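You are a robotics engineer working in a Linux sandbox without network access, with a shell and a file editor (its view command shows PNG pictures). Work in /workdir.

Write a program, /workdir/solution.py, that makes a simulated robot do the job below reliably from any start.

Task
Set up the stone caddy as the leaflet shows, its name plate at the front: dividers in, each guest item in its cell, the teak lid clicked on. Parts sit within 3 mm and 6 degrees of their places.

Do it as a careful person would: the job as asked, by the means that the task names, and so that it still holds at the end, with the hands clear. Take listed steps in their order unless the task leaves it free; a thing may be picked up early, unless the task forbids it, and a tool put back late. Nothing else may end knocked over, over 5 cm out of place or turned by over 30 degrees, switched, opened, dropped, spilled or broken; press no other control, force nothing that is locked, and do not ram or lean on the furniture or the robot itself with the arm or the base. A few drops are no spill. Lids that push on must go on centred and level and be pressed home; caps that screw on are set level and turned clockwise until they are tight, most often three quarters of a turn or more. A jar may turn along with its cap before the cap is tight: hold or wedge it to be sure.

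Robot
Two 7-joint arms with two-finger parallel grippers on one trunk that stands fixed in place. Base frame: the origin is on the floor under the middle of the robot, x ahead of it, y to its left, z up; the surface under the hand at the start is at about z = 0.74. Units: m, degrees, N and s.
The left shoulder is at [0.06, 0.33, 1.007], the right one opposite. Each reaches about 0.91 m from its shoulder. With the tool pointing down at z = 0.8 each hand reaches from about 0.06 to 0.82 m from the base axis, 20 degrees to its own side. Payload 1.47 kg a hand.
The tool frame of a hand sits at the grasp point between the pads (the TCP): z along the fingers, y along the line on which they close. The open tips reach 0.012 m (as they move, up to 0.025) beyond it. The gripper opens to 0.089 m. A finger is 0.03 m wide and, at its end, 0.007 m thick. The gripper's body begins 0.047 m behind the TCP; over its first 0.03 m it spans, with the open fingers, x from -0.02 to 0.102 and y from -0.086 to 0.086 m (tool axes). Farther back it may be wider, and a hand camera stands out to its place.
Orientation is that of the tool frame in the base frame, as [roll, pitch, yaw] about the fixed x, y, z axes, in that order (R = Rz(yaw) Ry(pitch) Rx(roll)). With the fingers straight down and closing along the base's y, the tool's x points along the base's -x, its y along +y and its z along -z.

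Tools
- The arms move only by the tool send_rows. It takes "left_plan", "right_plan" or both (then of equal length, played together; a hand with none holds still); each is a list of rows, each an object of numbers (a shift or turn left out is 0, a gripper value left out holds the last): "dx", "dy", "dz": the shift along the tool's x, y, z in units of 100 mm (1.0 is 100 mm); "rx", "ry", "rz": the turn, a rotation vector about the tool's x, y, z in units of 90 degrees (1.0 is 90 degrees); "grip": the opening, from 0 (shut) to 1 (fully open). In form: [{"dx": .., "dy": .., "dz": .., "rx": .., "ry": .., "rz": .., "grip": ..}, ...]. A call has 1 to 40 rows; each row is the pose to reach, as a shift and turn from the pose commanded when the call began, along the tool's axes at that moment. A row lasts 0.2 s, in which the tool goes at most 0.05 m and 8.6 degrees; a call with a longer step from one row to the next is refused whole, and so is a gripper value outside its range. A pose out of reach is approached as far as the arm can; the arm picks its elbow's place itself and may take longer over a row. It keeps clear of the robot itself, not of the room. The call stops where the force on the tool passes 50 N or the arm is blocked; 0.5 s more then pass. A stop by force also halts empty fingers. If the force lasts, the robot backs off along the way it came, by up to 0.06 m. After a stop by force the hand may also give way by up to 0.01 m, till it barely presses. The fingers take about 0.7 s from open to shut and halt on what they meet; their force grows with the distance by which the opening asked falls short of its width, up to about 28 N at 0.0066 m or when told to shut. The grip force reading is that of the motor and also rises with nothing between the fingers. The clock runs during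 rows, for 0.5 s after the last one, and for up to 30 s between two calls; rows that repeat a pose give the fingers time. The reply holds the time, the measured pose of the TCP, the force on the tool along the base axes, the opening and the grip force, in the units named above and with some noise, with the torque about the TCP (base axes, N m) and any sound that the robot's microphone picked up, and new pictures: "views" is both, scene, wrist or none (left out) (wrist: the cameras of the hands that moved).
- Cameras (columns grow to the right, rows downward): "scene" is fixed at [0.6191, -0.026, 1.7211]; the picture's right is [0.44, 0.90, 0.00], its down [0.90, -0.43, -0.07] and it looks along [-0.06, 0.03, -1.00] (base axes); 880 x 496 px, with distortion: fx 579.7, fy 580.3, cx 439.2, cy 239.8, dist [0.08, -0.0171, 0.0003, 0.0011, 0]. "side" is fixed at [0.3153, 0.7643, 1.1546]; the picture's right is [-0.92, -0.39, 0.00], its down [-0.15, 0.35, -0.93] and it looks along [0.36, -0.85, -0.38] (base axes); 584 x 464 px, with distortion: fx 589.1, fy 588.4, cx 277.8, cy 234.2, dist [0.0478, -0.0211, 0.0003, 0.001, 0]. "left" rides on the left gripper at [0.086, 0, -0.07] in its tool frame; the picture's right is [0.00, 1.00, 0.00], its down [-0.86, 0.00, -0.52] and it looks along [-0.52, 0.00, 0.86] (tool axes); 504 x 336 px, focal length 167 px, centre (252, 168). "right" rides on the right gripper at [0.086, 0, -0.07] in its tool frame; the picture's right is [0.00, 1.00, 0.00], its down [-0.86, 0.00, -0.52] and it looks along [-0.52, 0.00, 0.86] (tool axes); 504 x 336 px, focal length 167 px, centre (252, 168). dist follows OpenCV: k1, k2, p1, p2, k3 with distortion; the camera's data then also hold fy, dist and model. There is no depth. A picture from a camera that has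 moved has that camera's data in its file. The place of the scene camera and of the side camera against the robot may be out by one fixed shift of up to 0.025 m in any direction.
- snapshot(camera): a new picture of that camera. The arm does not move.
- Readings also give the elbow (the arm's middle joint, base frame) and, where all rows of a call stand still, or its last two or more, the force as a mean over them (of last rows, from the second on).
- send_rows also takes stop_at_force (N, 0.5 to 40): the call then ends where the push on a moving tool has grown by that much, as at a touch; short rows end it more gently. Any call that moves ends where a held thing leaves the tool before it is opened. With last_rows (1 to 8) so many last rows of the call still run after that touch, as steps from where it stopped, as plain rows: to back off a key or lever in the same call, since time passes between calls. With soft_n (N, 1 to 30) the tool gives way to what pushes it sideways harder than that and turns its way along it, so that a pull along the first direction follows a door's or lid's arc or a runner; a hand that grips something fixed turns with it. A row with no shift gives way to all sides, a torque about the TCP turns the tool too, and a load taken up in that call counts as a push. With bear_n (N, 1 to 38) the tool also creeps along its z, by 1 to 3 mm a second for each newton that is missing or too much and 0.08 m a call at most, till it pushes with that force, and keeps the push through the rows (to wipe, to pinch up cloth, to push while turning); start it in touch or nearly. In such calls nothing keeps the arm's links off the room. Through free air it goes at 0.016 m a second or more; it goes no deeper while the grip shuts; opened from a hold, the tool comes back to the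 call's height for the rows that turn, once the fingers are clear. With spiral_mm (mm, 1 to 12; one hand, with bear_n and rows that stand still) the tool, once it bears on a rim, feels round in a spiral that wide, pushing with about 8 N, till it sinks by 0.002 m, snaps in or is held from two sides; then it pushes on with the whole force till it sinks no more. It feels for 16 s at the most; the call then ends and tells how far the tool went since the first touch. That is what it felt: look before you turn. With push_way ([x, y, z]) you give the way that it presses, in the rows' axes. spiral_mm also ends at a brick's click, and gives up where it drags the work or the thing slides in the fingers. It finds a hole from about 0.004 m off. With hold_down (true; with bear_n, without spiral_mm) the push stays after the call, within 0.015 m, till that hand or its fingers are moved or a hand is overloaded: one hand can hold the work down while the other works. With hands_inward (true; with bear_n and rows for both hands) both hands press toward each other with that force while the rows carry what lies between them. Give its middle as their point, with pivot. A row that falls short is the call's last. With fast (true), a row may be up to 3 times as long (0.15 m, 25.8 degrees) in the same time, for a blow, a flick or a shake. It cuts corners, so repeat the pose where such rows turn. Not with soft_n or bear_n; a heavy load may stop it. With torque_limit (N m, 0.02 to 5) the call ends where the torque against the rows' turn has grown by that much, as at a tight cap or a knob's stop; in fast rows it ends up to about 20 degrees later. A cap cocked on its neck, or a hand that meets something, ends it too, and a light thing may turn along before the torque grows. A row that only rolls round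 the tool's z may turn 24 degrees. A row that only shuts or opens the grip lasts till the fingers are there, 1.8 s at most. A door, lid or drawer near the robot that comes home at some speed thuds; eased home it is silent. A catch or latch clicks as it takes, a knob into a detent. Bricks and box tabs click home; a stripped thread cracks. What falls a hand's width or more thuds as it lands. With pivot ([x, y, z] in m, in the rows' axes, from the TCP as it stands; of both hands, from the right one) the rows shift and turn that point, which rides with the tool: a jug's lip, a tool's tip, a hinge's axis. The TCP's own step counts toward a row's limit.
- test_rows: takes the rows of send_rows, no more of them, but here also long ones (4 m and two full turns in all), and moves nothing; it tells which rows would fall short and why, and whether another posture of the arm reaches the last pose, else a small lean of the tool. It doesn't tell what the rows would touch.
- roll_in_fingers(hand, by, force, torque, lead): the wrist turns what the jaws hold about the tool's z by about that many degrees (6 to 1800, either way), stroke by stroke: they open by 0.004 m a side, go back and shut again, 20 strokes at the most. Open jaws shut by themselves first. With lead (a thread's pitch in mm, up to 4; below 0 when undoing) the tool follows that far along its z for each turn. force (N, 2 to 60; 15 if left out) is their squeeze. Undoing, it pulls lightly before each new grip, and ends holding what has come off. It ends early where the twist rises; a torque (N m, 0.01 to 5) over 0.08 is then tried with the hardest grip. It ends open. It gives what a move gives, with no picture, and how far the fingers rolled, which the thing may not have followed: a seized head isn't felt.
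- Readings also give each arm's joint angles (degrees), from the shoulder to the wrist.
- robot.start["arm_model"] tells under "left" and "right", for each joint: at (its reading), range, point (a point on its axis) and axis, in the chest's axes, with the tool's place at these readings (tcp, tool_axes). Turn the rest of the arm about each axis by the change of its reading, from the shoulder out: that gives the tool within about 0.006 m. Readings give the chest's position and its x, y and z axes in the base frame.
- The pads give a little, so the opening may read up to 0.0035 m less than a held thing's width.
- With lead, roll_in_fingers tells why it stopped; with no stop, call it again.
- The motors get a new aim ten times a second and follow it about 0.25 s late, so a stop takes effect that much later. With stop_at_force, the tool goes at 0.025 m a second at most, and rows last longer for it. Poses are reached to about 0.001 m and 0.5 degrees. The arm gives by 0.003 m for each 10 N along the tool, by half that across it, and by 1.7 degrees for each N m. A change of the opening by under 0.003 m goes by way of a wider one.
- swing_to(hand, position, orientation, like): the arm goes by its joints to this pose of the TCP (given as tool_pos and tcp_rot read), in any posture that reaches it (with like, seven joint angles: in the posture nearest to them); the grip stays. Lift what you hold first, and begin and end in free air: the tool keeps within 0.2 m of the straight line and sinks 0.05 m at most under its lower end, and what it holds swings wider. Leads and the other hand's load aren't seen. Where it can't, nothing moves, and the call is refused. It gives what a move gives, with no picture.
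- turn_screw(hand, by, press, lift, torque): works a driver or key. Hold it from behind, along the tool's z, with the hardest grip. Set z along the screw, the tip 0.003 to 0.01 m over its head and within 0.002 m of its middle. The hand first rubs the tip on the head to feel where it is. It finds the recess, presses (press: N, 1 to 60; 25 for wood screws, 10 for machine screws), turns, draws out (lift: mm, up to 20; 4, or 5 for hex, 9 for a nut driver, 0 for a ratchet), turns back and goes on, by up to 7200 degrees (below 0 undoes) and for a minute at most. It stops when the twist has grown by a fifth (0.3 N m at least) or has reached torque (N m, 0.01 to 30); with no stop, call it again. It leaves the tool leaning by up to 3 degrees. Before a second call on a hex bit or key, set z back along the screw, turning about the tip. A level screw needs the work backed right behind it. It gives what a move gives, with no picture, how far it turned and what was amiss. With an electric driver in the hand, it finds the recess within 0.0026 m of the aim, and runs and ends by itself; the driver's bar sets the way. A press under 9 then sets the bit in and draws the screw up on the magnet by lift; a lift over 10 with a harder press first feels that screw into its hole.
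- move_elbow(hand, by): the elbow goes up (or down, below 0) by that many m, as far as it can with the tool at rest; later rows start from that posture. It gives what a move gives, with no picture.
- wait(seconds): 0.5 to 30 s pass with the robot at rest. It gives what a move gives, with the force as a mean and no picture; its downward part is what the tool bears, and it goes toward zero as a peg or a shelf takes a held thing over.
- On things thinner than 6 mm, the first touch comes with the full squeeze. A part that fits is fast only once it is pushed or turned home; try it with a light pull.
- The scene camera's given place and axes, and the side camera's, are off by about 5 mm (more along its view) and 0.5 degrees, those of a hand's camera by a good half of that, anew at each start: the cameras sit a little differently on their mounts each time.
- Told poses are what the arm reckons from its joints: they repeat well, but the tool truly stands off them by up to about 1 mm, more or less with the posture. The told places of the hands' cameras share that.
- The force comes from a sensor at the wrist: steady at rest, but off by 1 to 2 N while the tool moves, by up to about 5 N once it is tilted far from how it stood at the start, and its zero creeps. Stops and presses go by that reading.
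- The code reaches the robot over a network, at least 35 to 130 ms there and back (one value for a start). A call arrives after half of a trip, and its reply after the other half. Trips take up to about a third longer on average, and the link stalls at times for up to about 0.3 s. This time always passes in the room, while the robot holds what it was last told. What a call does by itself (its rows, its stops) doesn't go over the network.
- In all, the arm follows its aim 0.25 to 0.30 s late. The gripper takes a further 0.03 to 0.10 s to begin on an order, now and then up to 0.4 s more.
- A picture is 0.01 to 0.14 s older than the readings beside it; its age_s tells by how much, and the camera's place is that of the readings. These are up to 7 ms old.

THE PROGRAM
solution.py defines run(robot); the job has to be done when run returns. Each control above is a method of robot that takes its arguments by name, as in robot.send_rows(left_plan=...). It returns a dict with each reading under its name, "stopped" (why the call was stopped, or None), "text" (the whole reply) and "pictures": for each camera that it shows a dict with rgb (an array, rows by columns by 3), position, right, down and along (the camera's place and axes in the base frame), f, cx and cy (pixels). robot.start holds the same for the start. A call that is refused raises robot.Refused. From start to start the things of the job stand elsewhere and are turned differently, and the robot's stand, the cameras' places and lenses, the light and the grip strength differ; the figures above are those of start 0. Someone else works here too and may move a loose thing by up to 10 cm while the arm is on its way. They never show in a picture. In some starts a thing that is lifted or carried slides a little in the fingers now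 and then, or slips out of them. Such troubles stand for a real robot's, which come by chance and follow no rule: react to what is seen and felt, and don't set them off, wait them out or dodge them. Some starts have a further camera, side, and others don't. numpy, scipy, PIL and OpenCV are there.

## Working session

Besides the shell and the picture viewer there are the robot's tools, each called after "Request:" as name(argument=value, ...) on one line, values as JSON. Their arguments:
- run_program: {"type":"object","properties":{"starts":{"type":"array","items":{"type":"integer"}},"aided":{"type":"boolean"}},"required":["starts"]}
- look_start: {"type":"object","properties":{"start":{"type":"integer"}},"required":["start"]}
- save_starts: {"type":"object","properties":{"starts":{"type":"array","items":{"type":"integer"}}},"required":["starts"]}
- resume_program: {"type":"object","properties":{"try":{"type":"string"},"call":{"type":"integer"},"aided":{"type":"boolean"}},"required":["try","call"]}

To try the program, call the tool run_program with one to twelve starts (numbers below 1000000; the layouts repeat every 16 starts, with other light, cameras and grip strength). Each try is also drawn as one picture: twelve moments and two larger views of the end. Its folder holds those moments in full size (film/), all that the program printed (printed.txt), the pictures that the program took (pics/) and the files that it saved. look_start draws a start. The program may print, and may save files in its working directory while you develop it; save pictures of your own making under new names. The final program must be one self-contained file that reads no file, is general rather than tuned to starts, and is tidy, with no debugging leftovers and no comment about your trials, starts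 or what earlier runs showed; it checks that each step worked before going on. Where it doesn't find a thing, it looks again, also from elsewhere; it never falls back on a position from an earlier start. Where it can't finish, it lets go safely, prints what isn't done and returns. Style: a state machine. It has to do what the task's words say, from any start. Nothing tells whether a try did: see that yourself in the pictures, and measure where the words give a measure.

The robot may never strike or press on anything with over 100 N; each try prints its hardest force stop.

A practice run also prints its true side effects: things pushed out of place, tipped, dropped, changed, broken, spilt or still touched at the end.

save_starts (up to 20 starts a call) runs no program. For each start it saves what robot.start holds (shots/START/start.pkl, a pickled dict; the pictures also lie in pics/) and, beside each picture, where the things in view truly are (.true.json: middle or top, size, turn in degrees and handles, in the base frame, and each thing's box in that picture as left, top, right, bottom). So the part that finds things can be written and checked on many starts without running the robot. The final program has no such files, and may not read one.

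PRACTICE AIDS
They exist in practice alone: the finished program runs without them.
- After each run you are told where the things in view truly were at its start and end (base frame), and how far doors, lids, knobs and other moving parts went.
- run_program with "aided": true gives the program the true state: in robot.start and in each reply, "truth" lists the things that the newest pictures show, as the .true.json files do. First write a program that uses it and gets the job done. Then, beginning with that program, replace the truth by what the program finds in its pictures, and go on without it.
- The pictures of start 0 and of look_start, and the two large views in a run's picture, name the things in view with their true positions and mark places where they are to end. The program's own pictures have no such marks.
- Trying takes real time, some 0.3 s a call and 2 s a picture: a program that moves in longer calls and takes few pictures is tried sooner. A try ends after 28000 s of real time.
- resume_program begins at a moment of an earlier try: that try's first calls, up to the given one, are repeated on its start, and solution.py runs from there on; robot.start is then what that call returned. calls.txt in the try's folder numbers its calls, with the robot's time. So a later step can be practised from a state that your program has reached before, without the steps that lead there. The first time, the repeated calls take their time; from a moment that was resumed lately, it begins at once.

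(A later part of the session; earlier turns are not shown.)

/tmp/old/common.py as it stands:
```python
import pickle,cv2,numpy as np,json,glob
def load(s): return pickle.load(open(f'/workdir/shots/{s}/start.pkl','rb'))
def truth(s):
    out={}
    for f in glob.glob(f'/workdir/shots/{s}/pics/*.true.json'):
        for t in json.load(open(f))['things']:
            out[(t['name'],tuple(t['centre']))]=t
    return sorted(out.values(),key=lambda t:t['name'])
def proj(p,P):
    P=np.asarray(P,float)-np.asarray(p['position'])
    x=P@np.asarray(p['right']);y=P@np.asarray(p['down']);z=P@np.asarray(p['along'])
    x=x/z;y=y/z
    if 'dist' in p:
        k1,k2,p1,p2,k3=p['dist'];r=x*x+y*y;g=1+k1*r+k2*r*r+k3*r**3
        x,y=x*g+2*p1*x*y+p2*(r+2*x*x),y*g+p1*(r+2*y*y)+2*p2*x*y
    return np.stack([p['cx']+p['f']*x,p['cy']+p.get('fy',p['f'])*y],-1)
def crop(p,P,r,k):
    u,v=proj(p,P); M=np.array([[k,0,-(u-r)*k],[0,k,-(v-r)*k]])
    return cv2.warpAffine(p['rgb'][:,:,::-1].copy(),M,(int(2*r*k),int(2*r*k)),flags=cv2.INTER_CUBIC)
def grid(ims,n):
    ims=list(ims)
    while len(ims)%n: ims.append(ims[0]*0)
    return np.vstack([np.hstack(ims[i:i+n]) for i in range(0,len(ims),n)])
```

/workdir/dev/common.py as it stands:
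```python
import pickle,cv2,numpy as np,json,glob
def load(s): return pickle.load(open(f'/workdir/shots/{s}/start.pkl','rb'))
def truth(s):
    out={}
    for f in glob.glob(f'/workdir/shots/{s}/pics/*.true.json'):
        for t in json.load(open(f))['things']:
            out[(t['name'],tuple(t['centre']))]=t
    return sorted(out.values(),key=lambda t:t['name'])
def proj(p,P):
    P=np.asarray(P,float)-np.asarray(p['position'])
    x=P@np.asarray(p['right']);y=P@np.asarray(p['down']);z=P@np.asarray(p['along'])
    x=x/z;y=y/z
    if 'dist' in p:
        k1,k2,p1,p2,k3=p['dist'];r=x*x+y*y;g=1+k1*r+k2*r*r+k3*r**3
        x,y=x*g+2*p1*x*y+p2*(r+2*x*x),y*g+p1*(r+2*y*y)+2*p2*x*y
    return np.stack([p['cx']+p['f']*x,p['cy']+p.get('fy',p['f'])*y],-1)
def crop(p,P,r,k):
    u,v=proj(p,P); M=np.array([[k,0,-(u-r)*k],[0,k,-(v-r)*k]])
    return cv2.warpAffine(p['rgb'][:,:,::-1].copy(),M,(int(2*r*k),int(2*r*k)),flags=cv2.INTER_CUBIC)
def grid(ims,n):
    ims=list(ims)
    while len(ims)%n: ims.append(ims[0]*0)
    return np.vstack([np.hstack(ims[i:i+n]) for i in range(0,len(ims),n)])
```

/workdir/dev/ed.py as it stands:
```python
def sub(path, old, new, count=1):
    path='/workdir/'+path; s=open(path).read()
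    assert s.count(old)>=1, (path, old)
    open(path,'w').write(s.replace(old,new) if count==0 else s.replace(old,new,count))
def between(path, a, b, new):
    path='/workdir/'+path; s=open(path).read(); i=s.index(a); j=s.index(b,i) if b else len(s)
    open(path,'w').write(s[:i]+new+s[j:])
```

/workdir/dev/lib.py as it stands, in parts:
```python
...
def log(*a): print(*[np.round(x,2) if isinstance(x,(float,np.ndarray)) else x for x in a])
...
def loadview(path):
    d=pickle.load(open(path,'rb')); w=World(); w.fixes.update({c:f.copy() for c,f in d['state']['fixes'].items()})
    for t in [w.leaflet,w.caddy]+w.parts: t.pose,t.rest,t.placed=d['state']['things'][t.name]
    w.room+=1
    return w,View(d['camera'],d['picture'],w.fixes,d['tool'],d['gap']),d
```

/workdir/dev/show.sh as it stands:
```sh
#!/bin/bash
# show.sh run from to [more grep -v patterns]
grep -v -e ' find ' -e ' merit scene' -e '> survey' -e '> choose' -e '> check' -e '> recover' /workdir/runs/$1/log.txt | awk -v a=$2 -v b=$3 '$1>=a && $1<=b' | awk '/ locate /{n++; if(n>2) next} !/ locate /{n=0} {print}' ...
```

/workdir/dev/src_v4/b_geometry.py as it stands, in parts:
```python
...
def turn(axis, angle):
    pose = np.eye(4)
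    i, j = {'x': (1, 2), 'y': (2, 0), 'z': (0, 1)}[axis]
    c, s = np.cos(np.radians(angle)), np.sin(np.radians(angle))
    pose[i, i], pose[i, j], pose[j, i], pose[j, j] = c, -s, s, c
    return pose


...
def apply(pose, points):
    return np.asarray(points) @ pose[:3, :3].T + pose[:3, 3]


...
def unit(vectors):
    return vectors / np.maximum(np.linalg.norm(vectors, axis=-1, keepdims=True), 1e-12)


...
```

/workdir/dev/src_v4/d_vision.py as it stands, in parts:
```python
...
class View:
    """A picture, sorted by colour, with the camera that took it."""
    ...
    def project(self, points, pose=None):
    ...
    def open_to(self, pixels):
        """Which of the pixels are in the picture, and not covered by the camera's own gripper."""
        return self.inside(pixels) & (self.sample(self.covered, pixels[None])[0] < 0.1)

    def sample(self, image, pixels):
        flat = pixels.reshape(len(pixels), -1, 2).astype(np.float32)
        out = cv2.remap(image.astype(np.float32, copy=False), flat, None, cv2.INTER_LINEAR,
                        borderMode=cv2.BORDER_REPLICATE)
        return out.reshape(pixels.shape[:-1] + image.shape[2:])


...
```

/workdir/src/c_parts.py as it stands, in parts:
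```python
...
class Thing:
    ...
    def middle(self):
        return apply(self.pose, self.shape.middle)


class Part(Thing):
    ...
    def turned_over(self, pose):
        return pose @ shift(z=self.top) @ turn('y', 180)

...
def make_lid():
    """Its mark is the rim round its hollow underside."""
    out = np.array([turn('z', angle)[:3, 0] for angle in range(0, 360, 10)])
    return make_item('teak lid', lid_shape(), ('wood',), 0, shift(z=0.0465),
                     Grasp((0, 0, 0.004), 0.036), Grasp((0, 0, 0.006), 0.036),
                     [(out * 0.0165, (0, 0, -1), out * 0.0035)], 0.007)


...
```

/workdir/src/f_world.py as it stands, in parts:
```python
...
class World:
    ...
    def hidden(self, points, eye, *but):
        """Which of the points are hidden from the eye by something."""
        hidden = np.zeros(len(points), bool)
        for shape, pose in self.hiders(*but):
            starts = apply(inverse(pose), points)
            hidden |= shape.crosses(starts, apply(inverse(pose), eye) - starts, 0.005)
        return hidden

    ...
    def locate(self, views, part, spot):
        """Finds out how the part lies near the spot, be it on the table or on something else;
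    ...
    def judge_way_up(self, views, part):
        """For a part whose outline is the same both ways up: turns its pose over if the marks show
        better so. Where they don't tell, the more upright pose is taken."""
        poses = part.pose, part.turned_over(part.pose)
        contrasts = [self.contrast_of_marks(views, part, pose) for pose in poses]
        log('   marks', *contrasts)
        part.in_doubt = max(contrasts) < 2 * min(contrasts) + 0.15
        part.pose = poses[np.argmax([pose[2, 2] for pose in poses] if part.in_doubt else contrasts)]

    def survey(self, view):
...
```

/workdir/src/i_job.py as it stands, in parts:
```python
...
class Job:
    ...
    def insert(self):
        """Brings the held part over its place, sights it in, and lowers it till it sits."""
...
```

Request:
run_program(starts=[25,18,16], aided=true)

```text
start 25: the program ran to its end; ended at 349 s after 142 calls; force stops 0; side effects: none; picture: runs/032_start25/film.png
truly, at the start (base frame, m): stone caddy middle [0.766, 0.102, 0.76], turned -87.0 degrees; long divider middle [0.636, 0.308, 0.766], turned -59.0 degrees; short divider middle [0.675, 0.331, 0.766], turned -59.0 degrees; short divider middle [0.713, 0.354, 0.766], turned -59.0 degrees; guest shampoo bottle middle [0.63, -0.134, 0.786], turned 165.0 degrees; guest body lotion bottle middle [0.75, -0.172, 0.786], turned -58.0 degrees; guest shower gel bottle middle [0.493, -0.074, 0.786], turned 172.0 degrees; bath salts box middle [0.508, -0.185, 0.769], turned 57.0 degrees; shower cap box middle [0.622, 0.08, 0.769], turned 73.0 degrees; cotton jar middle [0.645, -0.306, 0.766], turned 17.0 degrees; teak lid middle [0.531, 0.069, 0.747], turned -177.0 degrees; divider stand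 middle [0.675, 0.331, 0.748], turned -59.0 degrees
truly, at the end (base frame, m): stone caddy middle [0.766, 0.102, 0.76], turned -87.0 degrees; long divider middle [0.636, 0.308, 0.766], turned -59.0 degrees; short divider middle [0.675, 0.331, 0.766], turned -59.0 degrees; short divider middle [0.713, 0.354, 0.766], turned -59.0 degrees; guest shampoo bottle middle [0.63, -0.134, 0.786], turned 165.0 degrees; guest body lotion bottle middle [0.75, -0.172, 0.786], turned -58.0 degrees; guest shower gel bottle middle [0.493, -0.074, 0.786], turned 172.0 degrees; bath salts box middle [0.508, -0.185, 0.769], turned 57.0 degrees; shower cap box middle [0.622, 0.08, 0.769], turned 73.0 degrees; cotton jar middle [0.645, -0.306, 0.766], turned 17.0 degrees; teak lid middle [0.485, 0.045, 0.758], turned 131.0 degrees
Setback: dropped
Setback: there is no free spot for the teak lid
Setback: there is no free spot for the teak lid
Setback: there is no free spot for the teak lid
Setback: there is no free spot for the teak lid
Setback: there is no free spot for the teak lid
Not done: long divider, first short divider, second short divider, shampoo, body lotion, shower gel, bath salts, shower cap, cotton jar, teak lid

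start 18: the program ran to its end; ended at 365 s after 147 calls; force stops 0; side effects: none; picture: runs/032_start18/film.png
truly, at the start (base frame, m): stone caddy middle [0.591, 0.058, 0.76], turned 11.0 degrees; long divider middle [0.577, 0.296, 0.766], turned -102.0 degrees; short divider middle [0.621, 0.286, 0.766], turned -102.0 degrees; short divider middle [0.665, 0.277, 0.766], turned -102.0 degrees; guest shampoo bottle middle [0.756, -0.182, 0.786], turned 65.0 degrees; guest body lotion bottle middle [0.513, -0.052, 0.786], turned -136.0 degrees; guest shower gel bottle middle [0.668, -0.375, 0.786], turned 51.0 degrees; bath salts box middle [0.748, 0.028, 0.769], turned 3.0 degrees; shower cap box middle [0.431, -0.033, 0.769], turned -87.0 degrees; cotton jar middle [0.563, 0.176, 0.766], turned -39.0 degrees; teak lid middle [0.615, -0.08, 0.747], turned -129.0 degrees
truly, at the end (base frame, m): stone caddy middle [0.591, 0.058, 0.76], turned 11.0 degrees; long divider middle [0.577, 0.296, 0.766], turned -102.0 degrees; short divider middle [0.621, 0.286, 0.766], turned -102.0 degrees; short divider middle [0.665, 0.277, 0.766], turned -102.0 degrees; guest shampoo bottle middle [0.756, -0.182, 0.786], turned 65.0 degrees; guest body lotion bottle middle [0.513, -0.052, 0.786], turned -136.0 degrees; guest shower gel bottle middle [0.668, -0.375, 0.786], turned 51.0 degrees; bath salts box middle [0.748, 0.028, 0.769], turned 3.0 degrees; shower cap box middle [0.431, -0.033, 0.769], turned -87.0 degrees; cotton jar middle [0.563, 0.176, 0.766], turned -39.0 degrees; teak lid middle [0.497, -0.151, 0.747], turned 19.0 degrees
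Setback: the teak lid is not where it was
Setback: dropped
Not done: long divider, first short divider, second short divider, shampoo, body lotion, shower gel, bath salts, shower cap, cotton jar, teak lid

start 16: the program ran to its end; ended at 300 s after 119 calls; force stops 0; side effects: none; picture: runs/032_start16/film.png
truly, at the start (base frame, m): stone caddy middle [0.625, 0.125, 0.76], turned -39.0 degrees; long divider middle [0.543, 0.318, 0.766], turned -86.0 degrees; short divider middle [0.587, 0.321, 0.766], turned -86.0 degrees; short divider middle [0.632, 0.325, 0.766], turned -86.0 degrees; guest shampoo bottle middle [0.452, 0.104, 0.786], turned -179.0 degrees; guest body lotion bottle middle [0.439, -0.028, 0.786], turned -90.0 degrees; guest shower gel bottle middle [0.673, -0.151, 0.786], turned 167.0 degrees; bath salts box middle [0.778, -0.168, 0.769], turned -146.0 degrees; shower cap box middle [0.627, -0.283, 0.769], turned 92.0 degrees; cotton jar middle [0.595, -0.037, 0.766], turned -38.0 degrees; teak lid middle [0.521, -0.047, 0.747], turned 37.0 degrees; divider stand middle [0.587, 0.321, 0.748], turned -86.0 degrees
truly, at the end (base frame, m): stone caddy middle [0.625, 0.125, 0.76], turned -39.0 degrees; long divider middle [0.543, 0.318, 0.766], turned -86.0 degrees; short divider middle [0.587, 0.321, 0.766], turned -86.0 degrees; short divider middle [0.632, 0.325, 0.766], turned -86.0 degrees; guest shampoo bottle middle [0.452, 0.104, 0.786], turned -179.0 degrees; guest body lotion bottle middle [0.439, -0.028, 0.786], turned -90.0 degrees; guest shower gel bottle middle [0.673, -0.151, 0.786], turned 167.0 degrees; bath salts box middle [0.778, -0.168, 0.769], turned -146.0 degrees; shower cap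 box middle [0.627, -0.283, 0.769], turned 92.0 degrees; cotton jar middle [0.595, -0.037, 0.766], turned -38.0 degrees; teak lid middle [0.485, -0.165, 0.747], turned -87.0 degrees; divider stand middle [0.587, 0.321, 0.748], turned -86.0 degrees
Setback: dropped
Not done: long divider, first short divider, second short divider, shampoo, body lotion, shower gel, bath salts, shower cap, cotton jar, teak lid
```

```bash
cd /workdir; for s in 25 18 16; do dev/show.sh 032_start$s 100 400 | grep -v -e 'TRUE [LS]' -e refine -e locate| head -40; echo; done
```

```text
102 #33 grip teak lid 35.50 22.10 slant 38.00 lean 38.00 play 12.00
103 #34 > set_down teak lid left
127 #43   TRUE teak lid [2.00 -0.00 0.00] tilt 90
127 #43 > examine teak lid left
151 #51    marks 0.18 0.81
151 #51 STEP 1 fallen 90.00 False
173 #61 grip teak lid 35.50 22.10 slant 90.00 lean 0.00 play 12.00
191 #71   TRUE missing teak lid [([0.516, 0.061, 0.747], -166.0, 180)]
191 #71 > examine teak lid left
215 #79    marks 0.00 0.61
215 #79 STEP 2 upright 180.00 False
231 #84 > pick_to_shift teak lid left
250 #94 grip teak lid 36.00 21.90 slant 142.00 lean 38.00 play 12.00
251 #95 > put_right teak lid left
251 #95 > set_down teak lid left
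270 #103   TRUE teak lid [1.00 -2.00 0.00] tilt 90
270 #103 STEP 3 fallen 90.00 False
270 #103 > pick_to_shift teak lid right
280 #106 merit right shower gel 0.67
286 #109 merit right shower cap 0.42
291 #113 grip teak lid 35.50 24.10 slant 90.00 lean 0.00 play 12.00
293 #114 > put_right teak lid right
293 #114 > set_down teak lid right
307 #121   TRUE teak lid [1.00 -1.00 0.00] tilt 90
307 #121 STEP 3 fallen 90.00 False
307 #121 > pick_to_shift teak lid right
318 #124 merit right shower cap 0.71
332 #131 grip teak lid 35.50 21.90 slant 38.00 lean 52.00 play 12.00
334 #132 > put_right teak lid right
334 #132 > set_down teak lid right
334 #132   EXC Setback('there is no free spot for the teak lid')
334 #133 > put_right teak lid right
334 #133 > set_down teak lid right
334 #133   EXC Setback('there is no free spot for the teak lid')
335 #134 > set_down teak lid right
335 #134   EXC Setback('there is no free spot for the teak lid')
336 #135 > put_right teak lid right
336 #135 > set_down teak lid right
336 #135   EXC Setback('there is no free spot for the teak lid')
337 #136 > set_down teak lid right

100 #31   TRUE missing teak lid [([0.699, -0.092, 0.747], -132.0, 0)]
100 #31 STEP 0 upright 0.00 False
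122 #41 grip teak lid 36.00 27.80 slant 38.00 lean 38.00 play 12.00
123 #42 > set_down teak lid right
146 #51   TRUE teak lid [2.00 -2.00 0.00] tilt 90
146 #51 > examine teak lid right
166 #58    marks 0.00 0.74
166 #58 STEP 1 fallen 90.00 False
186 #67 grip teak lid 35.70 27.10 slant 90.00 lean 0.00 play 12.00
205 #78   TRUE missing teak lid [([0.681, -0.121, 0.747], -173.0, 180)]
205 #78 > examine teak lid right
226 #85    marks 0.00 0.45
226 #85 STEP 2 upright 180.00 False
243 #90 > pick_to_shift teak lid right
263 #100 grip teak lid 35.70 27.40 slant 142.00 lean 38.00 play 12.00
264 #101 > put_right teak lid right
264 #101 > set_down teak lid right
282 #109   TRUE teak lid [5.00 1.00 0.00] tilt 90
282 #109 STEP 3 fallen 90.00 False
282 #109 > pick_to_shift teak lid right
304 #119 grip teak lid 35.70 27.30 slant 90.00 lean 0.00 play 12.00
305 #120 > put_right teak lid right
305 #120 > set_down teak lid right
321 #128   TRUE teak lid [-0.00 -4.00 0.00] tilt 90
321 #128 STEP 3 fallen 90.00 False
321 #128 > pick_to_shift teak lid right
331 #131 merit right shampoo 0.68
344 #138 grip teak lid 35.70 27.10 slant 38.00 lean 52.00 play 12.00
345 #139 > put_right teak lid right
345 #139 > set_down teak lid right
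365 #147 STEP 3 upright 0.00 False
365 #147 > give_up teak lid right
365 #147 cpu 36.76

100 #32 grip teak lid 36.10 24.90 slant 38.00 lean 38.00 play 12.00
101 #33 > set_down teak lid right
123 #42   TRUE teak lid [-0.00 2.00 0.00] tilt 90
123 #42 > examine teak lid right
143 #49    marks 0.22 0.59
143 #49 STEP 1 fallen 90.00 True
166 #59 grip teak lid 35.60 24.70 slant 90.00 lean 0.00 play 12.00
186 #70   TRUE missing teak lid [([0.507, -0.099, 0.747], 74.0, 0)]
186 #70 > examine teak lid right
206 #77    marks 0.00 0.18
206 #77 STEP 2 upright 180.00 False
223 #82 > pick_to_shift teak lid right
235 #87 merit right cotton jar 0.50
240 #91 grip teak lid 35.60 24.70 slant 142.00 lean 38.00 play 12.00
241 #92 > put_right teak lid right
241 #92 > set_down teak lid right
260 #101   TRUE teak lid [-3.00 -0.00 0.00] tilt 90
260 #101 STEP 3 fallen 90.00 False
260 #101 > pick_to_shift teak lid right
282 #111 grip teak lid 35.30 21.80 slant 38.00 lean 52.00 play 12.00
283 #112 > put_right teak lid right
283 #112 > set_down teak lid right
300 #119   TRUE teak lid [-0.00 -0.00 0.00] tilt 180
300 #119 STEP 3 upright 0.00 False
300 #119 > give_up teak lid right
300 #119 cpu 33.60
```

```bash
cd /workdir/dev; cat > t27.py <<'E'
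from lib import *
import lib,os
lib.log=lambda *a: None
CASES=[('027_start25',52),('029_start22',42),('032_start16',77),('032_start25',79),('032_start18',85),('027_start22',50),('029_start25',51),('029_start18',52),('032_start25',51),('032_start18',58),('032_start16',49)]
def case(run,n):
    ns=sorted(int(f[:3]) for f in os.listdir('/workdir/runs/%s/views'%run) if f[0]!='s' and int(f[:3])<=n)[-3:]
    L=[loadview('/workdir/runs/%s/views/%03d.pkl'%(run,k)) for k in ns]
    w=L[-1][0]; views=[View(d['camera'],d['picture'],w.fixes,d['tool'],d['gap']) for _,_,d in L]
    t=[t for t in L[-1][2]['truth'] if 'lid' in t['name']][0]
    w.lid.pose=None; w.locate(views,w.lid,np.array(t['centre']))
    return w,views,t
if __name__=='__main__':
  rows=[];out=[]
  for run,n in CASES:
    w,views,t=case(run,n); out.append((run,n,w.lid.pose,t))
    for v in views:
        c=v.project(w.lid.middle[None])[0]; k=4
        rows.append(cv2.warpAffine(v.rgb[:,:,::-1].astype(np.uint8),np.array([[k,0,100-c[0]*k],[0,k,100-c[1]*k]]),(200,200),flags=cv2.INTER_CUBIC))
  pickle.dump(out,open('out/lids.pkl','wb'))
  cv2.imwrite('out/a.png',grid(rows,9))
E
python t27.py
```

```text
(no output)
```

View /workdir/dev/out/a.png

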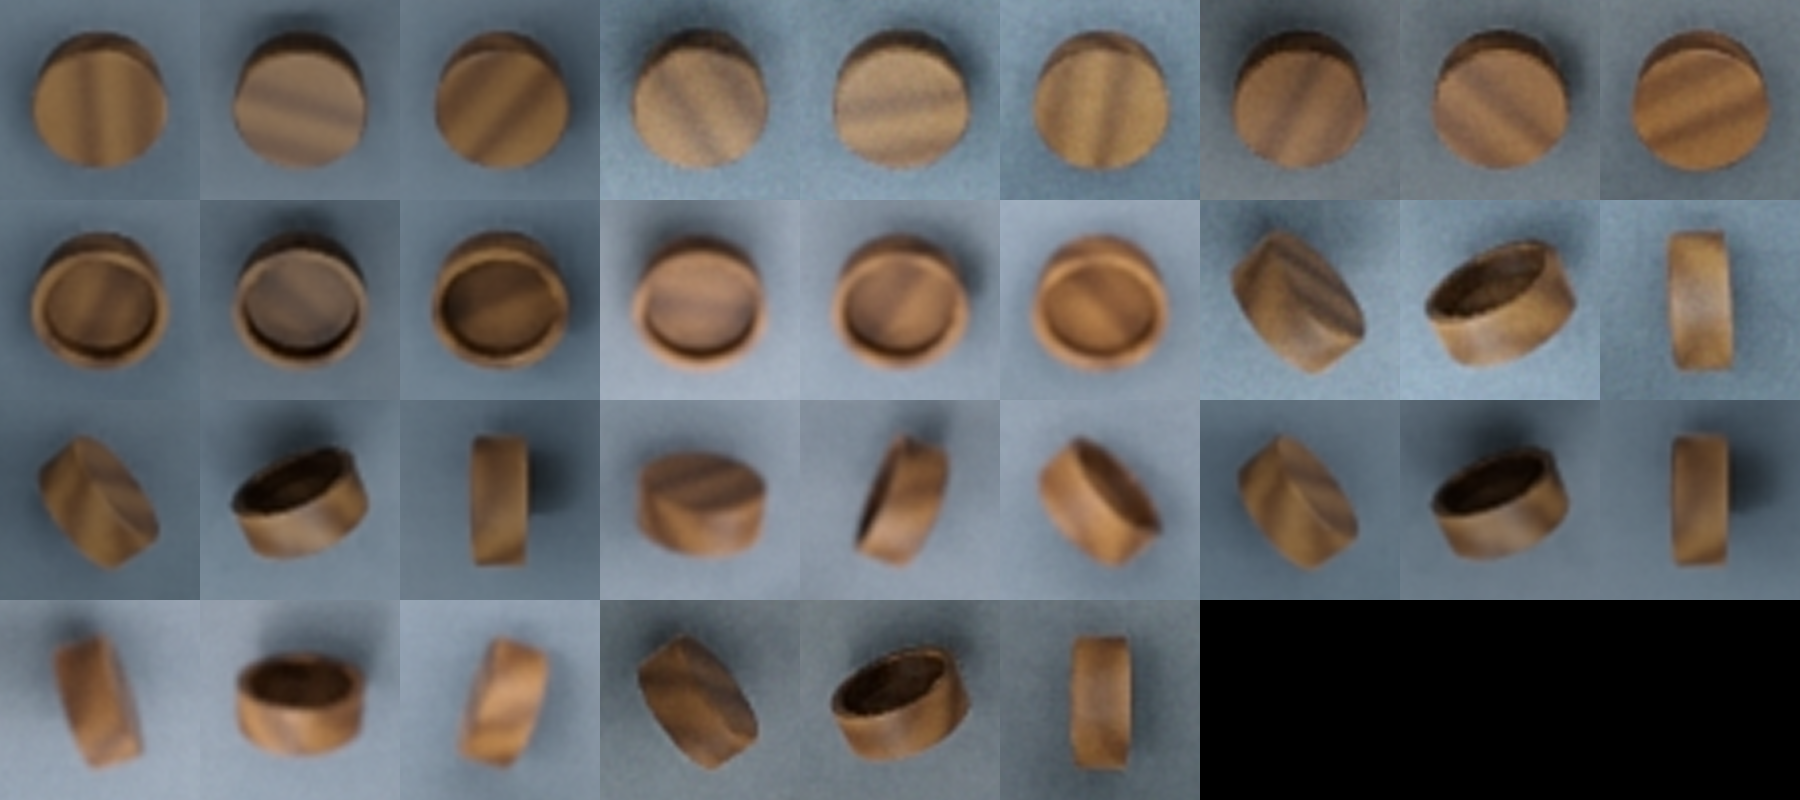

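```bash
cd /workdir/dev; cat t18.py; cat t16.py | head -40
```

```text
import sys; sys.path.insert(0,'/workdir/dev')
from lib import *
import lib; lib.log=lambda *a:None
R=pickle.load(open(sys.argv[1],'rb'))
for fs,name,pose,rest,t in R:
    L=[loadview(f) for f in fs]; w=L[-1][0]; views=[v for _,v,_ in L]
    for v in views: v.fixes=w.fixes
    part=[p for p in w.parts if p.name==name][0]
    print(fs[-1][14:],name,rest,round(lean_of(pose)),t['tilt'],'%.3f %.3f'%tuple(w.contrast_of_marks(views,part,p) for p in (pose,part.turned_over(pose))))
# gather located poses of dividers and cartons, and unroll their faces
import sys; sys.path.insert(0,'/workdir/dev')
from t13 import *
def two(c):
    fs,name=c
    L=[loadview(f) for f in fs]; w=L[-1][0]; views=[v for _,v,_ in L]
    for v in views: v.fixes=w.fixes
    part=[p for p in w.parts if p.name==name][0]; part.pose=None
    if not len(part.marks): return None
    spot=np.mean([v.tool[:3,3] for v in views],0)
    T=[t for _,_,d in L for t in (d['truth'] or []) if name.replace('first ','').replace('second ','') in t['name']]
    if not T or not w.locate(views,part,spot): return None
    t=min(T,key=lambda t:length(part.middle-t['centre']))
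    return fs,name,part.pose,part.rest,t
if __name__=='__main__':
    cs=[c for c in cases(sys.argv[1]) if 'divider' in c[1] or c[1] in('bath salts','shower cap')]
    cs=[c for i,c in enumerate(cs) if not('start14' in c[0][0] and int(c[0][0][-7:-4])>200 or 'start15' in c[0][0] and 200<int(c[0][0][-7:-4])<300)]
    with Pool(2) as p: R=[r for r in p.map(two,cs) if r]
    pickle.dump(R,open(sys.argv[2],'wb'))
    for fs,name,pose,rest,t in R: print(fs[-1],name,rest,round(lean_of(pose)),t['tilt'],t['yaw'],round(yaw_of(pose)))
```

```bash
cd /workdir/dev; ls out/*.pkl /tmp/*.pkl 2>/dev/null; cat > t28.py <<'E'
from lib import *
import lib,os; lib.log=lambda *a:None
def con(self, views, part, pose, mode):
    best = 0.0
    for view, (points, way, step) in itertools.product(views, part.marks):
        points, way, step = apply(pose, points), pose[:3, :3] @ way, step @ pose[:3, :3].T
        pixels, eye = view.project(np.array([points, points - step, points + step])), view.pose[:3, 3]
        shown = view.open_to(pixels[0]) & ~self.hidden(points + way * 0.004, eye, part)
        if shown.mean() > 0.4 and unit(eye - points[0]) @ way > 0.25:
            colours = np.log(view.sample(view.rgb, pixels) + 10)[:, shown]
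            d=colours[1:] - colours[0]
            best = max(best, np.linalg.norm(d, axis=-1).min(0).mean() if mode==0 else np.linalg.norm(d.mean(1),axis=-1).min())
    return best
out=np.array([turn('z', angle)[:3, 0] for angle in range(0, 360, 10)])
for run,n,pose,t in pickle.load(open('out/lids.pkl','rb')):
    ns=sorted(int(f[:3]) for f in os.listdir('/workdir/runs/%s/views'%run) if f[0]!='s' and int(f[:3])<=n)[-3:]
    L=[loadview('/workdir/runs/%s/views/%03d.pkl'%(run,k)) for k in ns]; w=L[-1][0]; views=[v for _,v,_ in L]
    for v in views: v.fixes=w.fixes
    p=w.lid; s=''
    if t['tilt']!=90 and (pose[2,2]>0)!=(t['tilt']<90): pose=p.turned_over(pose)
    for r,st in ((0.0165,0.0035),(0.016,0.003),(0.013,0.003)):
        p.marks=[(out*r,(0,0,-1),out*st)]
        for m in (0,1): s+=' %.2f/%.2f'%tuple(con(w,views,p,q,m) for q in (pose,p.turned_over(pose)))
        s+=' |'
    print(run,n,t['tilt'],s)
import glob
for f in glob.glob('/tmp/marks*.pkl')+glob.glob('out/marks*.pkl')+glob.glob('out/r*.pkl'):
  for fs,name,pose,rest,t in pickle.load(open(f,'rb')):
    L=[loadview(f) for f in fs]; w=L[-1][0]; views=[v for _,v,_ in L]
    for v in views: v.fixes=w.fixes
    part=[p for p in w.parts if p.name==name][0]
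    print(name[:11],rest[:3],' '.join('%.2f/%.2f'%tuple(con(w,views,part,p,m) for p in (pose,part.turned_over(pose))) for m in (0,1)),end=' ; ')
E
python t28.py
```

```text
out/lids.pkl
out/marks.pkl
027_start25 52 0  0.00/0.21 0.00/0.18 | 0.00/0.16 0.00/0.13 | 0.00/0.07 0.00/0.01 |
029_start22 42 0  0.00/0.15 0.00/0.11 | 0.00/0.12 0.00/0.07 | 0.00/0.06 0.00/0.02 |
032_start16 77 0  0.00/0.18 0.00/0.15 | 0.00/0.13 0.00/0.10 | 0.00/0.06 0.00/0.02 |
032_start25 79 180  0.61/0.00 0.47/0.00 | 0.58/0.00 0.33/0.00 | 0.78/0.00 0.77/0.00 |
032_start18 85 180  0.45/0.00 0.33/0.00 | 0.42/0.00 0.28/0.00 | 0.51/0.00 0.52/0.00 |
027_start22 50 90  0.60/0.25 0.75/0.20 | 0.57/0.19 0.62/0.13 | 0.32/0.07 0.12/0.03 |
029_start25 51 90  0.87/0.18 1.06/0.16 | 0.81/0.14 0.87/0.12 | 0.32/0.08 0.28/0.03 |
029_start18 52 90  0.49/0.33 0.49/0.35 | 0.49/0.27 0.51/0.26 | 0.25/0.11 0.22/0.05 |
032_start25 51 90  0.81/0.18 1.04/0.17 | 0.74/0.15 0.83/0.13 | 0.34/0.10 0.26/0.04 |
032_start18 58 90  0.74/0.00 0.75/0.00 | 0.72/0.00 0.78/0.00 | 0.38/0.00 0.33/0.00 |
032_start16 49 90  0.22/0.59 0.20/0.88 | 0.18/0.63 0.12/0.72 | 0.11/0.32 0.01/0.21 |
first short fal 1.15/0.06 1.15/0.06 ; first short upr 0.72/0.04 0.49/0.02 ; second shor rac 0.09/0.09 0.07/0.05 ; bath salts upr 0.35/0.06 0.36/0.04 ; long divide ast 2.05/0.03 2.02/0.02 ; long divide ast 1.39/0.03 1.33/0.02 ; shower cap ast 0.24/0.10 0.23/0.10 ; shower cap ast 0.22/0.06 0.24/0.05 ; shower cap ast 0.46/0.04 0.48/0.03 ; shower cap fal 0.60/0.03 0.61/0.03 ; first short rac 0.68/0.05 0.62/0.07 ; bath salts ast 0.38/0.02 0.41/0.01 ; shower cap fal 0.39/0.03 0.39/0.03 ; long divide ast 1.02/0.06 1.06/0.02 ; long divide upr 0.87/0.11 0.60/0.10 ; first short upr 0.65/0.04 0.65/0.05 ; second shor ast 0.04/3.52 0.04/3.52 ; long divide fal 1.12/0.03 1.13/0.02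 ; first short ast 0.57/0.03 0.57/0.01 ; first short ast 0.61/0.04 0.60/0.03 ; first short ast 0.22/0.03 0.21/0.01 ; long divide rac 1.39/0.13 1.45/0.04 ; first short rac 0.82/0.06 0.81/0.04 ; second shor ast 2.36/0.14 2.35/0.17 ; second shor ast 0.04/3.00 0.05/3.00 ; second shor ast 0.06/2.73 0.07/2.73 ; second shor ast 0.08/2.69 0.11/2.68 ; bath salts fal 0.37/0.04 0.38/0.05 ; shower cap fal 0.57/0.08 0.57/0.09 ; 
```

```bash
cd /workdir; python - <<'E'
import sys; sys.path.insert(0,'dev')
from ed import *
sub('src/c_parts.py','"""Its mark is the rim round its hollow underside."""','"""Its mark is the dark inner wall of its hollow underside."""')
sub('src/c_parts.py','[(out * 0.0165, (0, 0, -1), out * 0.0035)]','[(out * 0.013, (0, 0, -1), out * 0.003)]')
sub('src/f_world.py',"""        part.pose = poses[np.argmax([pose[2, 2] for pose in poses] if part.in_doubt else contrasts)]
""","""        part.pose = poses[np.argmax(contrasts + part.in_doubt * np.array(poses)[:, 2, 2])]
""")
E
cat > dev/tort_items.py <<'E'

_TIMES = lambda part: 0 if part.is_divider else 3 if part.name == 'teak lid' else 1 if part.name in ('shampoo', 'body lotion', 'shower gel') else 2
_LAST = 'none'
E
dev/build.sh dev/dbg.py dev/tort.py dev/tort_items.py
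```

```text
(no output)
```

Request:
run_program(starts=[16,18,19,23], aided=true)

```text
start 16: the program ran to its end; ended at 2144 s after 911 calls; force stops 0; side effects: none; picture: runs/033_start16/film.png
truly, at the start (base frame, m): stone caddy middle [0.625, 0.125, 0.76], turned -39.0 degrees; long divider middle [0.543, 0.318, 0.766], turned -86.0 degrees; short divider middle [0.587, 0.321, 0.766], turned -86.0 degrees; short divider middle [0.632, 0.325, 0.766], turned -86.0 degrees; guest shampoo bottle middle [0.452, 0.104, 0.786], turned -179.0 degrees; guest body lotion bottle middle [0.439, -0.028, 0.786], turned -90.0 degrees; guest shower gel bottle middle [0.673, -0.151, 0.786], turned 167.0 degrees; bath salts box middle [0.778, -0.168, 0.769], turned -146.0 degrees; shower cap box middle [0.627, -0.283, 0.769], turned 92.0 degrees; cotton jar middle [0.595, -0.037, 0.766], turned -38.0 degrees; teak lid middle [0.521, -0.047, 0.747], turned 37.0 degrees; divider stand middle [0.587, 0.321, 0.748], turned -86.0 degrees
truly, at the end (base frame, m): stone caddy middle [0.522, 0.079, 0.76], turned -89.0 degrees; long divider middle [0.522, 0.079, 0.774], turned -89.0 degrees; short divider middle [0.523, 0.102, 0.774], turned 1.0 degrees; short divider middle [0.523, 0.056, 0.774], turned 0.0 degrees; guest shampoo bottle middle [0.545, 0.123, 0.8], turned 116.0 degrees; guest body lotion bottle middle [0.545, 0.079, 0.8], turned 79.0 degrees; guest shower gel bottle middle [0.544, 0.032, 0.8], turned -101.0 degrees; bath salts box middle [0.5, 0.123, 0.783], turned -179.0 degrees; shower cap box middle [0.501, 0.034, 0.783], turned 91.0 degrees; cotton jar middle [0.502, 0.077, 0.78], turned 70.0 degrees; teak lid middle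 [0.502, 0.077, 0.807], turned 34.0 degrees; divider stand middle [0.587, 0.321, 0.748], turned -86.0 degrees
Setback: injected drop of the shampoo
Setback: the right hand was stopped: out of reach
Setback: injected drop of the body lotion
Setback: injected drop of the shower gel
Setback: the bath salts is not where it was
Setback: injected drop of the bath salts
Setback: injected drop of the bath salts
Setback: injected drop of the shower cap
Setback: the shower cap is not where it was
Setback: injected drop of the shower cap
Setback: injected drop of the cotton jar
Setback: injected drop of the cotton jar
Setback: injected drop of the teak lid
Setback: injected drop of the teak lid
Setback: injected drop of the teak lid
The caddy is set up.

start 18: the program ran to its end; ended at 957 s after 373 calls; force stops 0; side effects: none; picture: runs/033_start18/film.png
truly, at the start (base frame, m): stone caddy middle [0.591, 0.058, 0.76], turned 11.0 degrees; long divider middle [0.577, 0.296, 0.766], turned -102.0 degrees; short divider middle [0.621, 0.286, 0.766], turned -102.0 degrees; short divider middle [0.665, 0.277, 0.766], turned -102.0 degrees; guest shampoo bottle middle [0.756, -0.182, 0.786], turned 65.0 degrees; guest body lotion bottle middle [0.513, -0.052, 0.786], turned -136.0 degrees; guest shower gel bottle middle [0.668, -0.375, 0.786], turned 51.0 degrees; bath salts box middle [0.748, 0.028, 0.769], turned 3.0 degrees; shower cap box middle [0.431, -0.033, 0.769], turned -87.0 degrees; cotton jar middle [0.563, 0.176, 0.766], turned -39.0 degrees; teak lid middle [0.615, -0.08, 0.747], turned -129.0 degrees
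truly, at the end (base frame, m): stone caddy middle [0.543, 0.06, 0.76], turned -89.0 degrees; long divider middle [0.543, 0.06, 0.774], turned 91.0 degrees; short divider middle [0.543, 0.037, 0.774], turned -180.0 degrees; short divider middle [0.543, 0.082, 0.774], turned 1.0 degrees; guest shampoo bottle middle [0.667, 0.084, 0.786], turned 96.0 degrees; guest body lotion bottle middle [0.513, -0.052, 0.786], turned -136.0 degrees; guest shower gel bottle middle [0.668, -0.375, 0.786], turned 51.0 degrees; bath salts box middle [0.748, 0.028, 0.769], turned 3.0 degrees; shower cap box middle [0.431, -0.033, 0.769], turned -87.0 degrees; cotton jar middle [0.486, 0.211, 0.766], turned -40.0 degrees; teak lid middle [0.615, -0.08, 0.747], turned -129.0 degrees
Setback: the left hand was stopped: stopped in row 12 (left hand): the held thing left the tool; the commanded pose is now the measured one
Setback: the left hand was stopped: stopped in row 8 (left hand): the held thing left the tool; the commanded pose is now the measured one
Setback: injected drop of the shampoo
Setback: the shampoo is not where it was
Setback: the shampoo is not where it was
Setback: the shampoo is not where it was
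Setback: the shampoo is not where it was
Setback: the shampoo is not where it was
Setback: the shampoo is not where it was
Not done: shampoo, body lotion, shower gel, bath salts, shower cap, cotton jar, teak lid

start 19: the program ran to its end; ended at 2078 s after 882 calls; force stops 0; side effects: none; picture: runs/033_start19/film.png
truly, at the start (base frame, m): stone caddy middle [0.596, -0.046, 0.76], turned -96.0 degrees; long divider middle [0.541, 0.12, 0.766], turned -74.0 degrees; short divider middle [0.585, 0.132, 0.766], turned -74.0 degrees; short divider middle [0.628, 0.144, 0.766], turned -74.0 degrees; guest shampoo bottle middle [0.679, -0.42, 0.786], turned 117.0 degrees; guest body lotion bottle middle [0.695, -0.211, 0.786], turned -108.0 degrees; guest shower gel bottle middle [0.74, -0.071, 0.786], turned 29.0 degrees; bath salts box middle [0.599, -0.251, 0.769], turned -102.0 degrees; shower cap box middle [0.671, -0.313, 0.769], turned -142.0 degrees; cotton jar middle [0.466, -0.173, 0.766], turned -20.0 degrees; teak lid middle [0.535, -0.186, 0.747], turned -176.0 degrees; divider stand middle [0.585, 0.132, 0.748], turned -74.0 degrees
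truly, at the end (base frame, m): stone caddy middle [0.54, -0.059, 0.76], turned -90.0 degrees; long divider middle [0.54, -0.059, 0.774], turned -90.0 degrees; short divider middle [0.54, -0.082, 0.774], turned 0.0 degrees; short divider middle [0.54, -0.037, 0.774], turned 0.0 degrees; guest shampoo bottle middle [0.564, -0.014, 0.8], turned -124.0 degrees; guest body lotion bottle middle [0.564, -0.059, 0.8], turned 78.0 degrees; guest shower gel bottle middle [0.562, -0.103, 0.8], turned -127.0 degrees; bath salts box middle [0.518, -0.014, 0.783], turned 179.0 degrees; shower cap box middle [0.518, -0.104, 0.783], turned 89.0 degrees; cotton jar middle [0.504, -0.055, 0.81], turned -7.0 degrees; teak lid middle [0.531, -0.172, 0.747], turned -176.0 degrees
Setback: injected drop of the shampoo
Setback: the shampoo is not where it was
Setback: the shampoo is not to be seen
Setback: injected drop of the body lotion
Setback: injected drop of the shower gel
Setback: injected drop of the bath salts
Setback: injected drop of the bath salts
Setback: injected drop of the shower cap
Setback: injected drop of the shower cap
Setback: the fingers met something beside the shower cap
Setback: the right hand was stopped: out of reach
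Setback: injected drop of the cotton jar
Setback: injected drop of the cotton jar
Setback: the cotton jar is not where it was
Setback: the cotton jar is not where it was
Not done: cotton jar, teak lid

start 23: the program ran to its end; ended at 937 s after 383 calls; force stops 0; side effects: hk guest gel is still touched; picture: runs/033_start23/film.png
truly, at the start (base frame, m): stone caddy middle [0.586, 0.118, 0.76], turned 176.0 degrees; long divider middle [0.681, 0.294, 0.766], turned -100.0 degrees; short divider middle [0.725, 0.286, 0.766], turned -100.0 degrees; short divider middle [0.769, 0.278, 0.766], turned -100.0 degrees; guest shampoo bottle middle [0.721, 0.02, 0.786], turned -97.0 degrees; guest body lotion bottle middle [0.592, -0.175, 0.786], turned -20.0 degrees; guest shower gel bottle middle [0.614, -0.028, 0.786], turned 86.0 degrees; bath salts box middle [0.538, -0.049, 0.769], turned 4.0 degrees; shower cap box middle [0.556, -0.338, 0.769], turned 86.0 degrees; cotton jar middle [0.739, -0.141, 0.766], turned -68.0 degrees; teak lid middle [0.523, -0.183, 0.747], turned -91.0 degrees
truly, at the end (base frame, m): stone caddy middle [0.447, 0.116, 0.76], turned -92.0 degrees; long divider middle [0.447, 0.116, 0.774], turned 88.0 degrees; short divider middle [0.448, 0.138, 0.774], turned 178.0 degrees; short divider middle [0.446, 0.094, 0.774], turned 179.0 degrees; guest shampoo bottle middle [0.471, 0.16, 0.8], turned 28.0 degrees; guest body lotion bottle middle [0.47, 0.115, 0.8], turned -86.0 degrees; guest shower gel bottle middle [0.177, 0.314, 0.741], turned 0.0 degrees; bath salts box middle [0.538, -0.049, 0.769], turned 4.0 degrees; shower cap box middle [0.556, -0.338, 0.769], turned 86.0 degrees; cotton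 jar middle [0.739, -0.141, 0.766], turned -68.0 degrees; teak lid middle [0.523, -0.183, 0.747], turned -91.0 degrees
Setback: the caddy has been moved
Setback: injected drop of the shampoo
Setback: injected drop of the body lotion
Setback: injected drop of the shower gel
Setback: the left hand was stopped: out of reach
Setback: the left hand was stopped: out of reach
Setback: the left hand was stopped: out of reach
Setback: the left hand was stopped: out of reach
Setback: the left hand was stopped: out of reach
Setback: the left hand was stopped: out of reach
Setback: the left hand was stopped: out of reach
Setback: the left hand was stopped: out of reach
Setback: the left hand was stopped: out of reach
Setback: the left hand was stopped: out of reach
Setback: the left hand was stopped: out of reach
Setback: the left hand was stopped: out of reach
Not done: shower gel, bath salts, shower cap, cotton jar, teak lid
```

```bash
cd /workdir; grep -n INJECTED runs/033_start18/log.txt; t=$(grep INJECTED runs/033_start18/log.txt | head -1 | cut -d' ' -f1); dev/show.sh 033_start18 $t 2000 | head -60
```

```text
309:640 #265 INJECTED drop shampoo over caddy attempts before 2
640 #265 INJECTED drop shampoo over caddy attempts before 2
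642 #266   EXC Setback('injected drop of the shampoo')
649 #270   TRUE shower gel [2.58 -7.11 0.01] tilt 0
649 #270   TRUE missing shampoo [([0.579, -0.006, 0.801], -50.0, 105)]
649 #270 > examine shampoo left
649 #270 spot 0.93 [581.00 21.00] [619.50 35.50 935.90]
672 #277 track shampoo [0.88 -0.30 0.79] [-2.19 -0.71 -0.00] 47 269
672 #277 locate shampoo astray 1.00 0.51 442 [576.47 9.81 806.42] z [-0.12 0.96 0.26]
672 #277 locate shampoo astray 1.00 0.51 442 [576.48 9.74 806.41] z [-0.12 0.96 0.26]
672 #277 > pick_to_shift shampoo left
682 #279 refine shampoo merit 0.86 share 0.60 146 climb [0.00 0.00] moved [-2.66 -0.23] -1.32 at [579.35 -34.54]
688 #282 refine shampoo merit 0.92 share 0.49 277 climb [0.00 0.00] moved [-0.50 0.69] -5.52 at [578.85 -33.85]
688 #282   EXC Setback('the shampoo is not where it was')
696 #285   TRUE shower gel [2.58 -7.11 0.01] tilt 0
696 #285   TRUE missing shampoo [([0.579, -0.006, 0.801], -50.0, 105)]
696 #285 > examine shampoo left
696 #285 spot 0.99 [581.00 18.00] [574.55 9.38 802.82]
720 #293 track shampoo [-0.32 0.12 -5.28] [0.75 -0.51 0.00] 16 313
720 #293 locate shampoo astray 0.99 0.52 412 [575.78 15.36 808.23] z [-0.12 0.96 0.26]
720 #293 locate shampoo astray 1.00 0.50 412 [575.97 13.66 807.75] z [-0.12 0.96 0.26]
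720 #293 > pick_to_shift shampoo left
731 #295 refine shampoo merit 0.79 share 0.50 143 climb [0.00 0.00] moved [0.60 1.21] 0.37 at [581.86 -27.51]
731 #295   EXC Setback('the shampoo is not where it was')
737 #298   TRUE shower gel [2.58 -7.11 0.01] tilt 0
737 #298   TRUE missing shampoo [([0.579, -0.006, 0.801], -50.0, 105)]
737 #298 > examine shampoo left
737 #298 spot 1.00 [581.00 18.00] [575.78 15.36 808.23]
760 #305 track shampoo [-0.39 -0.10 -1.04] [-0.26 0.55 0.00] 24 203
760 #305 locate shampoo astray 0.99 0.54 412 [576.39 8.77 806.24] z [-0.12 0.96 0.26]
760 #305 locate shampoo astray 0.99 0.53 416 [576.39 8.76 806.25] z [-0.12 0.96 0.26]
760 #305 > pick_to_shift shampoo left
772 #308 refine shampoo merit 0.87 share 0.58 146 climb [0.00 0.00] moved [-2.67 0.60] -1.43 at [579.40 -34.63]
778 #311 refine shampoo merit 0.93 share 0.47 278 climb [0.00 0.00] moved [1.04 1.31] -3.11 at [580.44 -33.33]
778 #311   EXC Setback('the shampoo is not where it was')
786 #314   TRUE shower gel [2.58 -7.11 0.01] tilt 0
786 #314   TRUE missing shampoo [([0.579, -0.006, 0.801], -50.0, 105)]
786 #314 > examine shampoo left
786 #314 spot 0.99 [581.00 18.00] [574.57 9.19 802.81]
809 #321 track shampoo [-0.12 -0.13 2.03] [0.71 0.80 0.00] 31 259
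809 #321 locate shampoo astray 1.00 0.51 439 [576.36 9.79 806.92] z [-0.12 0.96 0.26]
809 #321 locate shampoo astray 1.00 0.50 444 [576.37 9.72 806.94] z [-0.12 0.96 0.26]
809 #321 > pick_to_shift shampoo left
819 #323 refine shampoo merit 0.93 share 0.49 146 climb [0.00 0.00] moved [0.89 -0.05] 0.68 at [582.82 -34.32]
819 #323   EXC Setback('the shampoo is not where it was')
825 #326   TRUE shower gel [2.58 -7.11 0.01] tilt 0
825 #326   TRUE missing shampoo [([0.579, -0.006, 0.801], -50.0, 105)]
825 #326 > examine shampoo left
825 #326 spot 1.00 [581.00 18.00] [576.36 9.79 806.92]
848 #334 track shampoo [0.52 -0.10 -1.07] [-0.83 1.19 -0.00] 19 319
848 #334 locate shampoo astray 0.99 0.52 414 [575.83 14.45 808.14] z [-0.12 0.96 0.26]
848 #334 locate shampoo astray 0.99 0.52 414 [575.80 14.69 808.21] z [-0.12 0.96 0.26]
848 #334 > pick_to_shift shampoo left
858 #336 refine shampoo merit 0.79 share 0.50 143 climb [0.00 0.00] moved [0.56 2.22] -0.43 at [581.97 -27.45]
858 #336   EXC Setback('the shampoo is not where it was')
864 #339   TRUE shower gel [2.58 -7.11 0.01] tilt 0
864 #339   TRUE missing shampoo [([0.579, -0.006, 0.801], -50.0, 105)]
864 #339 > examine shampoo left
864 #339 spot 1.00 [581.00 18.00] [575.83 14.45 808.14]
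887 #346 track shampoo [0.31 0.14 -1.31] [0.79 -0.42 -0.00] 27 209
887 #346 locate shampoo astray 0.98 0.52 416 [576.53 9.03 806.00] z [-0.13 0.90 0.41]
```

```bash
cd /workdir/dev; cat t14.py; cat t13.py; grep ' #277 locate' ../runs/033_start18/log.txt; python t14.py 033_start18 277 shampoo
```

```text
import sys; sys.path.insert(0,'/workdir/dev')
from lib import *
d,n,name=sys.argv[1],int(sys.argv[2]),sys.argv[3]
fs=[f for f in sorted(glob.glob(f'/workdir/runs/{d}/views/[0-9]*.pkl')) if int(f[-7:-4])<=n][-3:]
L=[loadview(f) for f in fs]; w=L[-1][0]; views=[v for _,v,_ in L]
for v in views: v.fixes=w.fixes
part=[p for p in w.parts if p.name==name][0]; part.pose=None
spot=np.mean([v.tool[:3,3] for v in views],0)
ss=[Search(v,part,w.known(part)) for v in views]
sp=coloured_space(ss,spot); print(len(sp),np.median(sp,0),sp.min(0),sp.max(0))
w.locate(views,part,spot)
rows=[]
for s in ss:
    im=outline(s.view,[part] if part.pose is not None else [])
    m=s.view.rgb[:,:,::-1].astype(np.uint8).copy(); m[s.blind]//=2; m[s.own]=(255,0,255)
    rows.append(np.vstack([im,m])[:,52:452])
cv2.imwrite('/workdir/dev/out/a.png',np.hstack(rows))
import sys; sys.path.insert(0,'/workdir/dev')
from lib import *
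import lib,time,re,os
from multiprocessing import Pool
lib.log=lambda *a:None
def cases(pattern):
    for lg in sorted(glob.glob(pattern)):
        d=os.path.dirname(lg); cur=None
        for line in open(lg):
            m=re.match(r'\d+ #(\d+) > examine (.*) (left|right)$',line)
            if m: cur=(int(m[1]),m[2]); continue
            m=re.match(r'\d+ #(\d+) (track|locate) ',line)
            if m and cur:
                fs=[f for f in sorted(glob.glob(d+'/views/[0-9]*.pkl')) if cur[0]<int(f[-7:-4])<=int(m[1])]
                yield fs[-3:],cur[1]; cur=None
def one(c):
    fs,name=c
    L=[loadview(f) for f in fs]; w=L[-1][0]; views=[v for _,v,_ in L]
    for v in views: v.fixes=w.fixes
    part=[p for p in w.parts if p.name==name][0]; part.pose=None
    spot=np.mean([v.tool[:3,3] for v in views],0)
    T=[t for _,_,d in L for t in (d['truth'] or []) if name.replace('first ','').replace('second ','') in t['name']]
    if not T: return '%s %s no truth'%(fs[-1][5:],name)
    t=min(T,key=lambda t:length(spot[:2]-t['centre'][:2])); t0=time.time()
    ok=w.locate(views,part,spot+np.random.default_rng(int(os.environ.get("SEED",0))).uniform(-.01,.01,3))
    s='%s %s true %s tilt %d: '%(fs[-1][14:].replace('/views',''),name,t['centre'],t['tilt'])
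    if ok: s+='%s err %.1f lean %.0f'%(part.rest,length(part.middle-t['centre'])*1000,lean_of(part.pose))
    else: s+='NOT FOUND'
    return s+' %.1fs'%(time.time()-t0)
if __name__=='__main__':
    with Pool(2) as p:
        for s in p.imap(one,list(cases(sys.argv[1]))): print(s)
672 #277 locate shampoo astray 1.00 0.51 442 [576.47 9.81 806.42] z [-0.12 0.96 0.26]
672 #277 locate shampoo astray 1.00 0.51 442 [576.48 9.74 806.41] z [-0.12 0.96 0.26]
672 #277 locate shampoo astray 1.00 0.50 444 [576.48 9.76 806.42] z [-0.12 0.96 0.26]
672 #277 locate shampoo astray 1.00 0.50 449 [576.47 9.83 806.43] z [-0.12 0.96 0.26]
672 #277 locate shampoo astray 1.00 0.50 447 [576.47 9.86 806.41] z [-0.12 0.96 0.25]
672 #277 locate shampoo astray 1.00 0.50 447 [576.47 9.81 806.43] z [-0.12 0.96 0.26]
1212 [0.5743     0.01836667 0.806     ] [ 0.5583     -0.03763333  0.742     ] [0.5943     0.04236667 0.846     ]
locate shampoo astray 1.0 0.51 445 [576.48   9.83 806.4 ] z [-0.12  0.96  0.25]
locate shampoo astray 1.0 0.51 438 [576.47   9.78 806.39] z [-0.12  0.96  0.25]
locate shampoo astray 1.0 0.51 444 [576.47   9.85 806.44] z [-0.12  0.96  0.26]
locate shampoo astray 1.0 0.5 442 [576.47   9.85 806.39] z [-0.12  0.96  0.25]
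locate shampoo astray 1.0 0.5 444 [576.48   9.76 806.42] z [-0.12  0.96  0.26]
locate shampoo astray 1.0 0.5 442 [576.47   9.81 806.43] z [-0.12  0.96  0.26]
```

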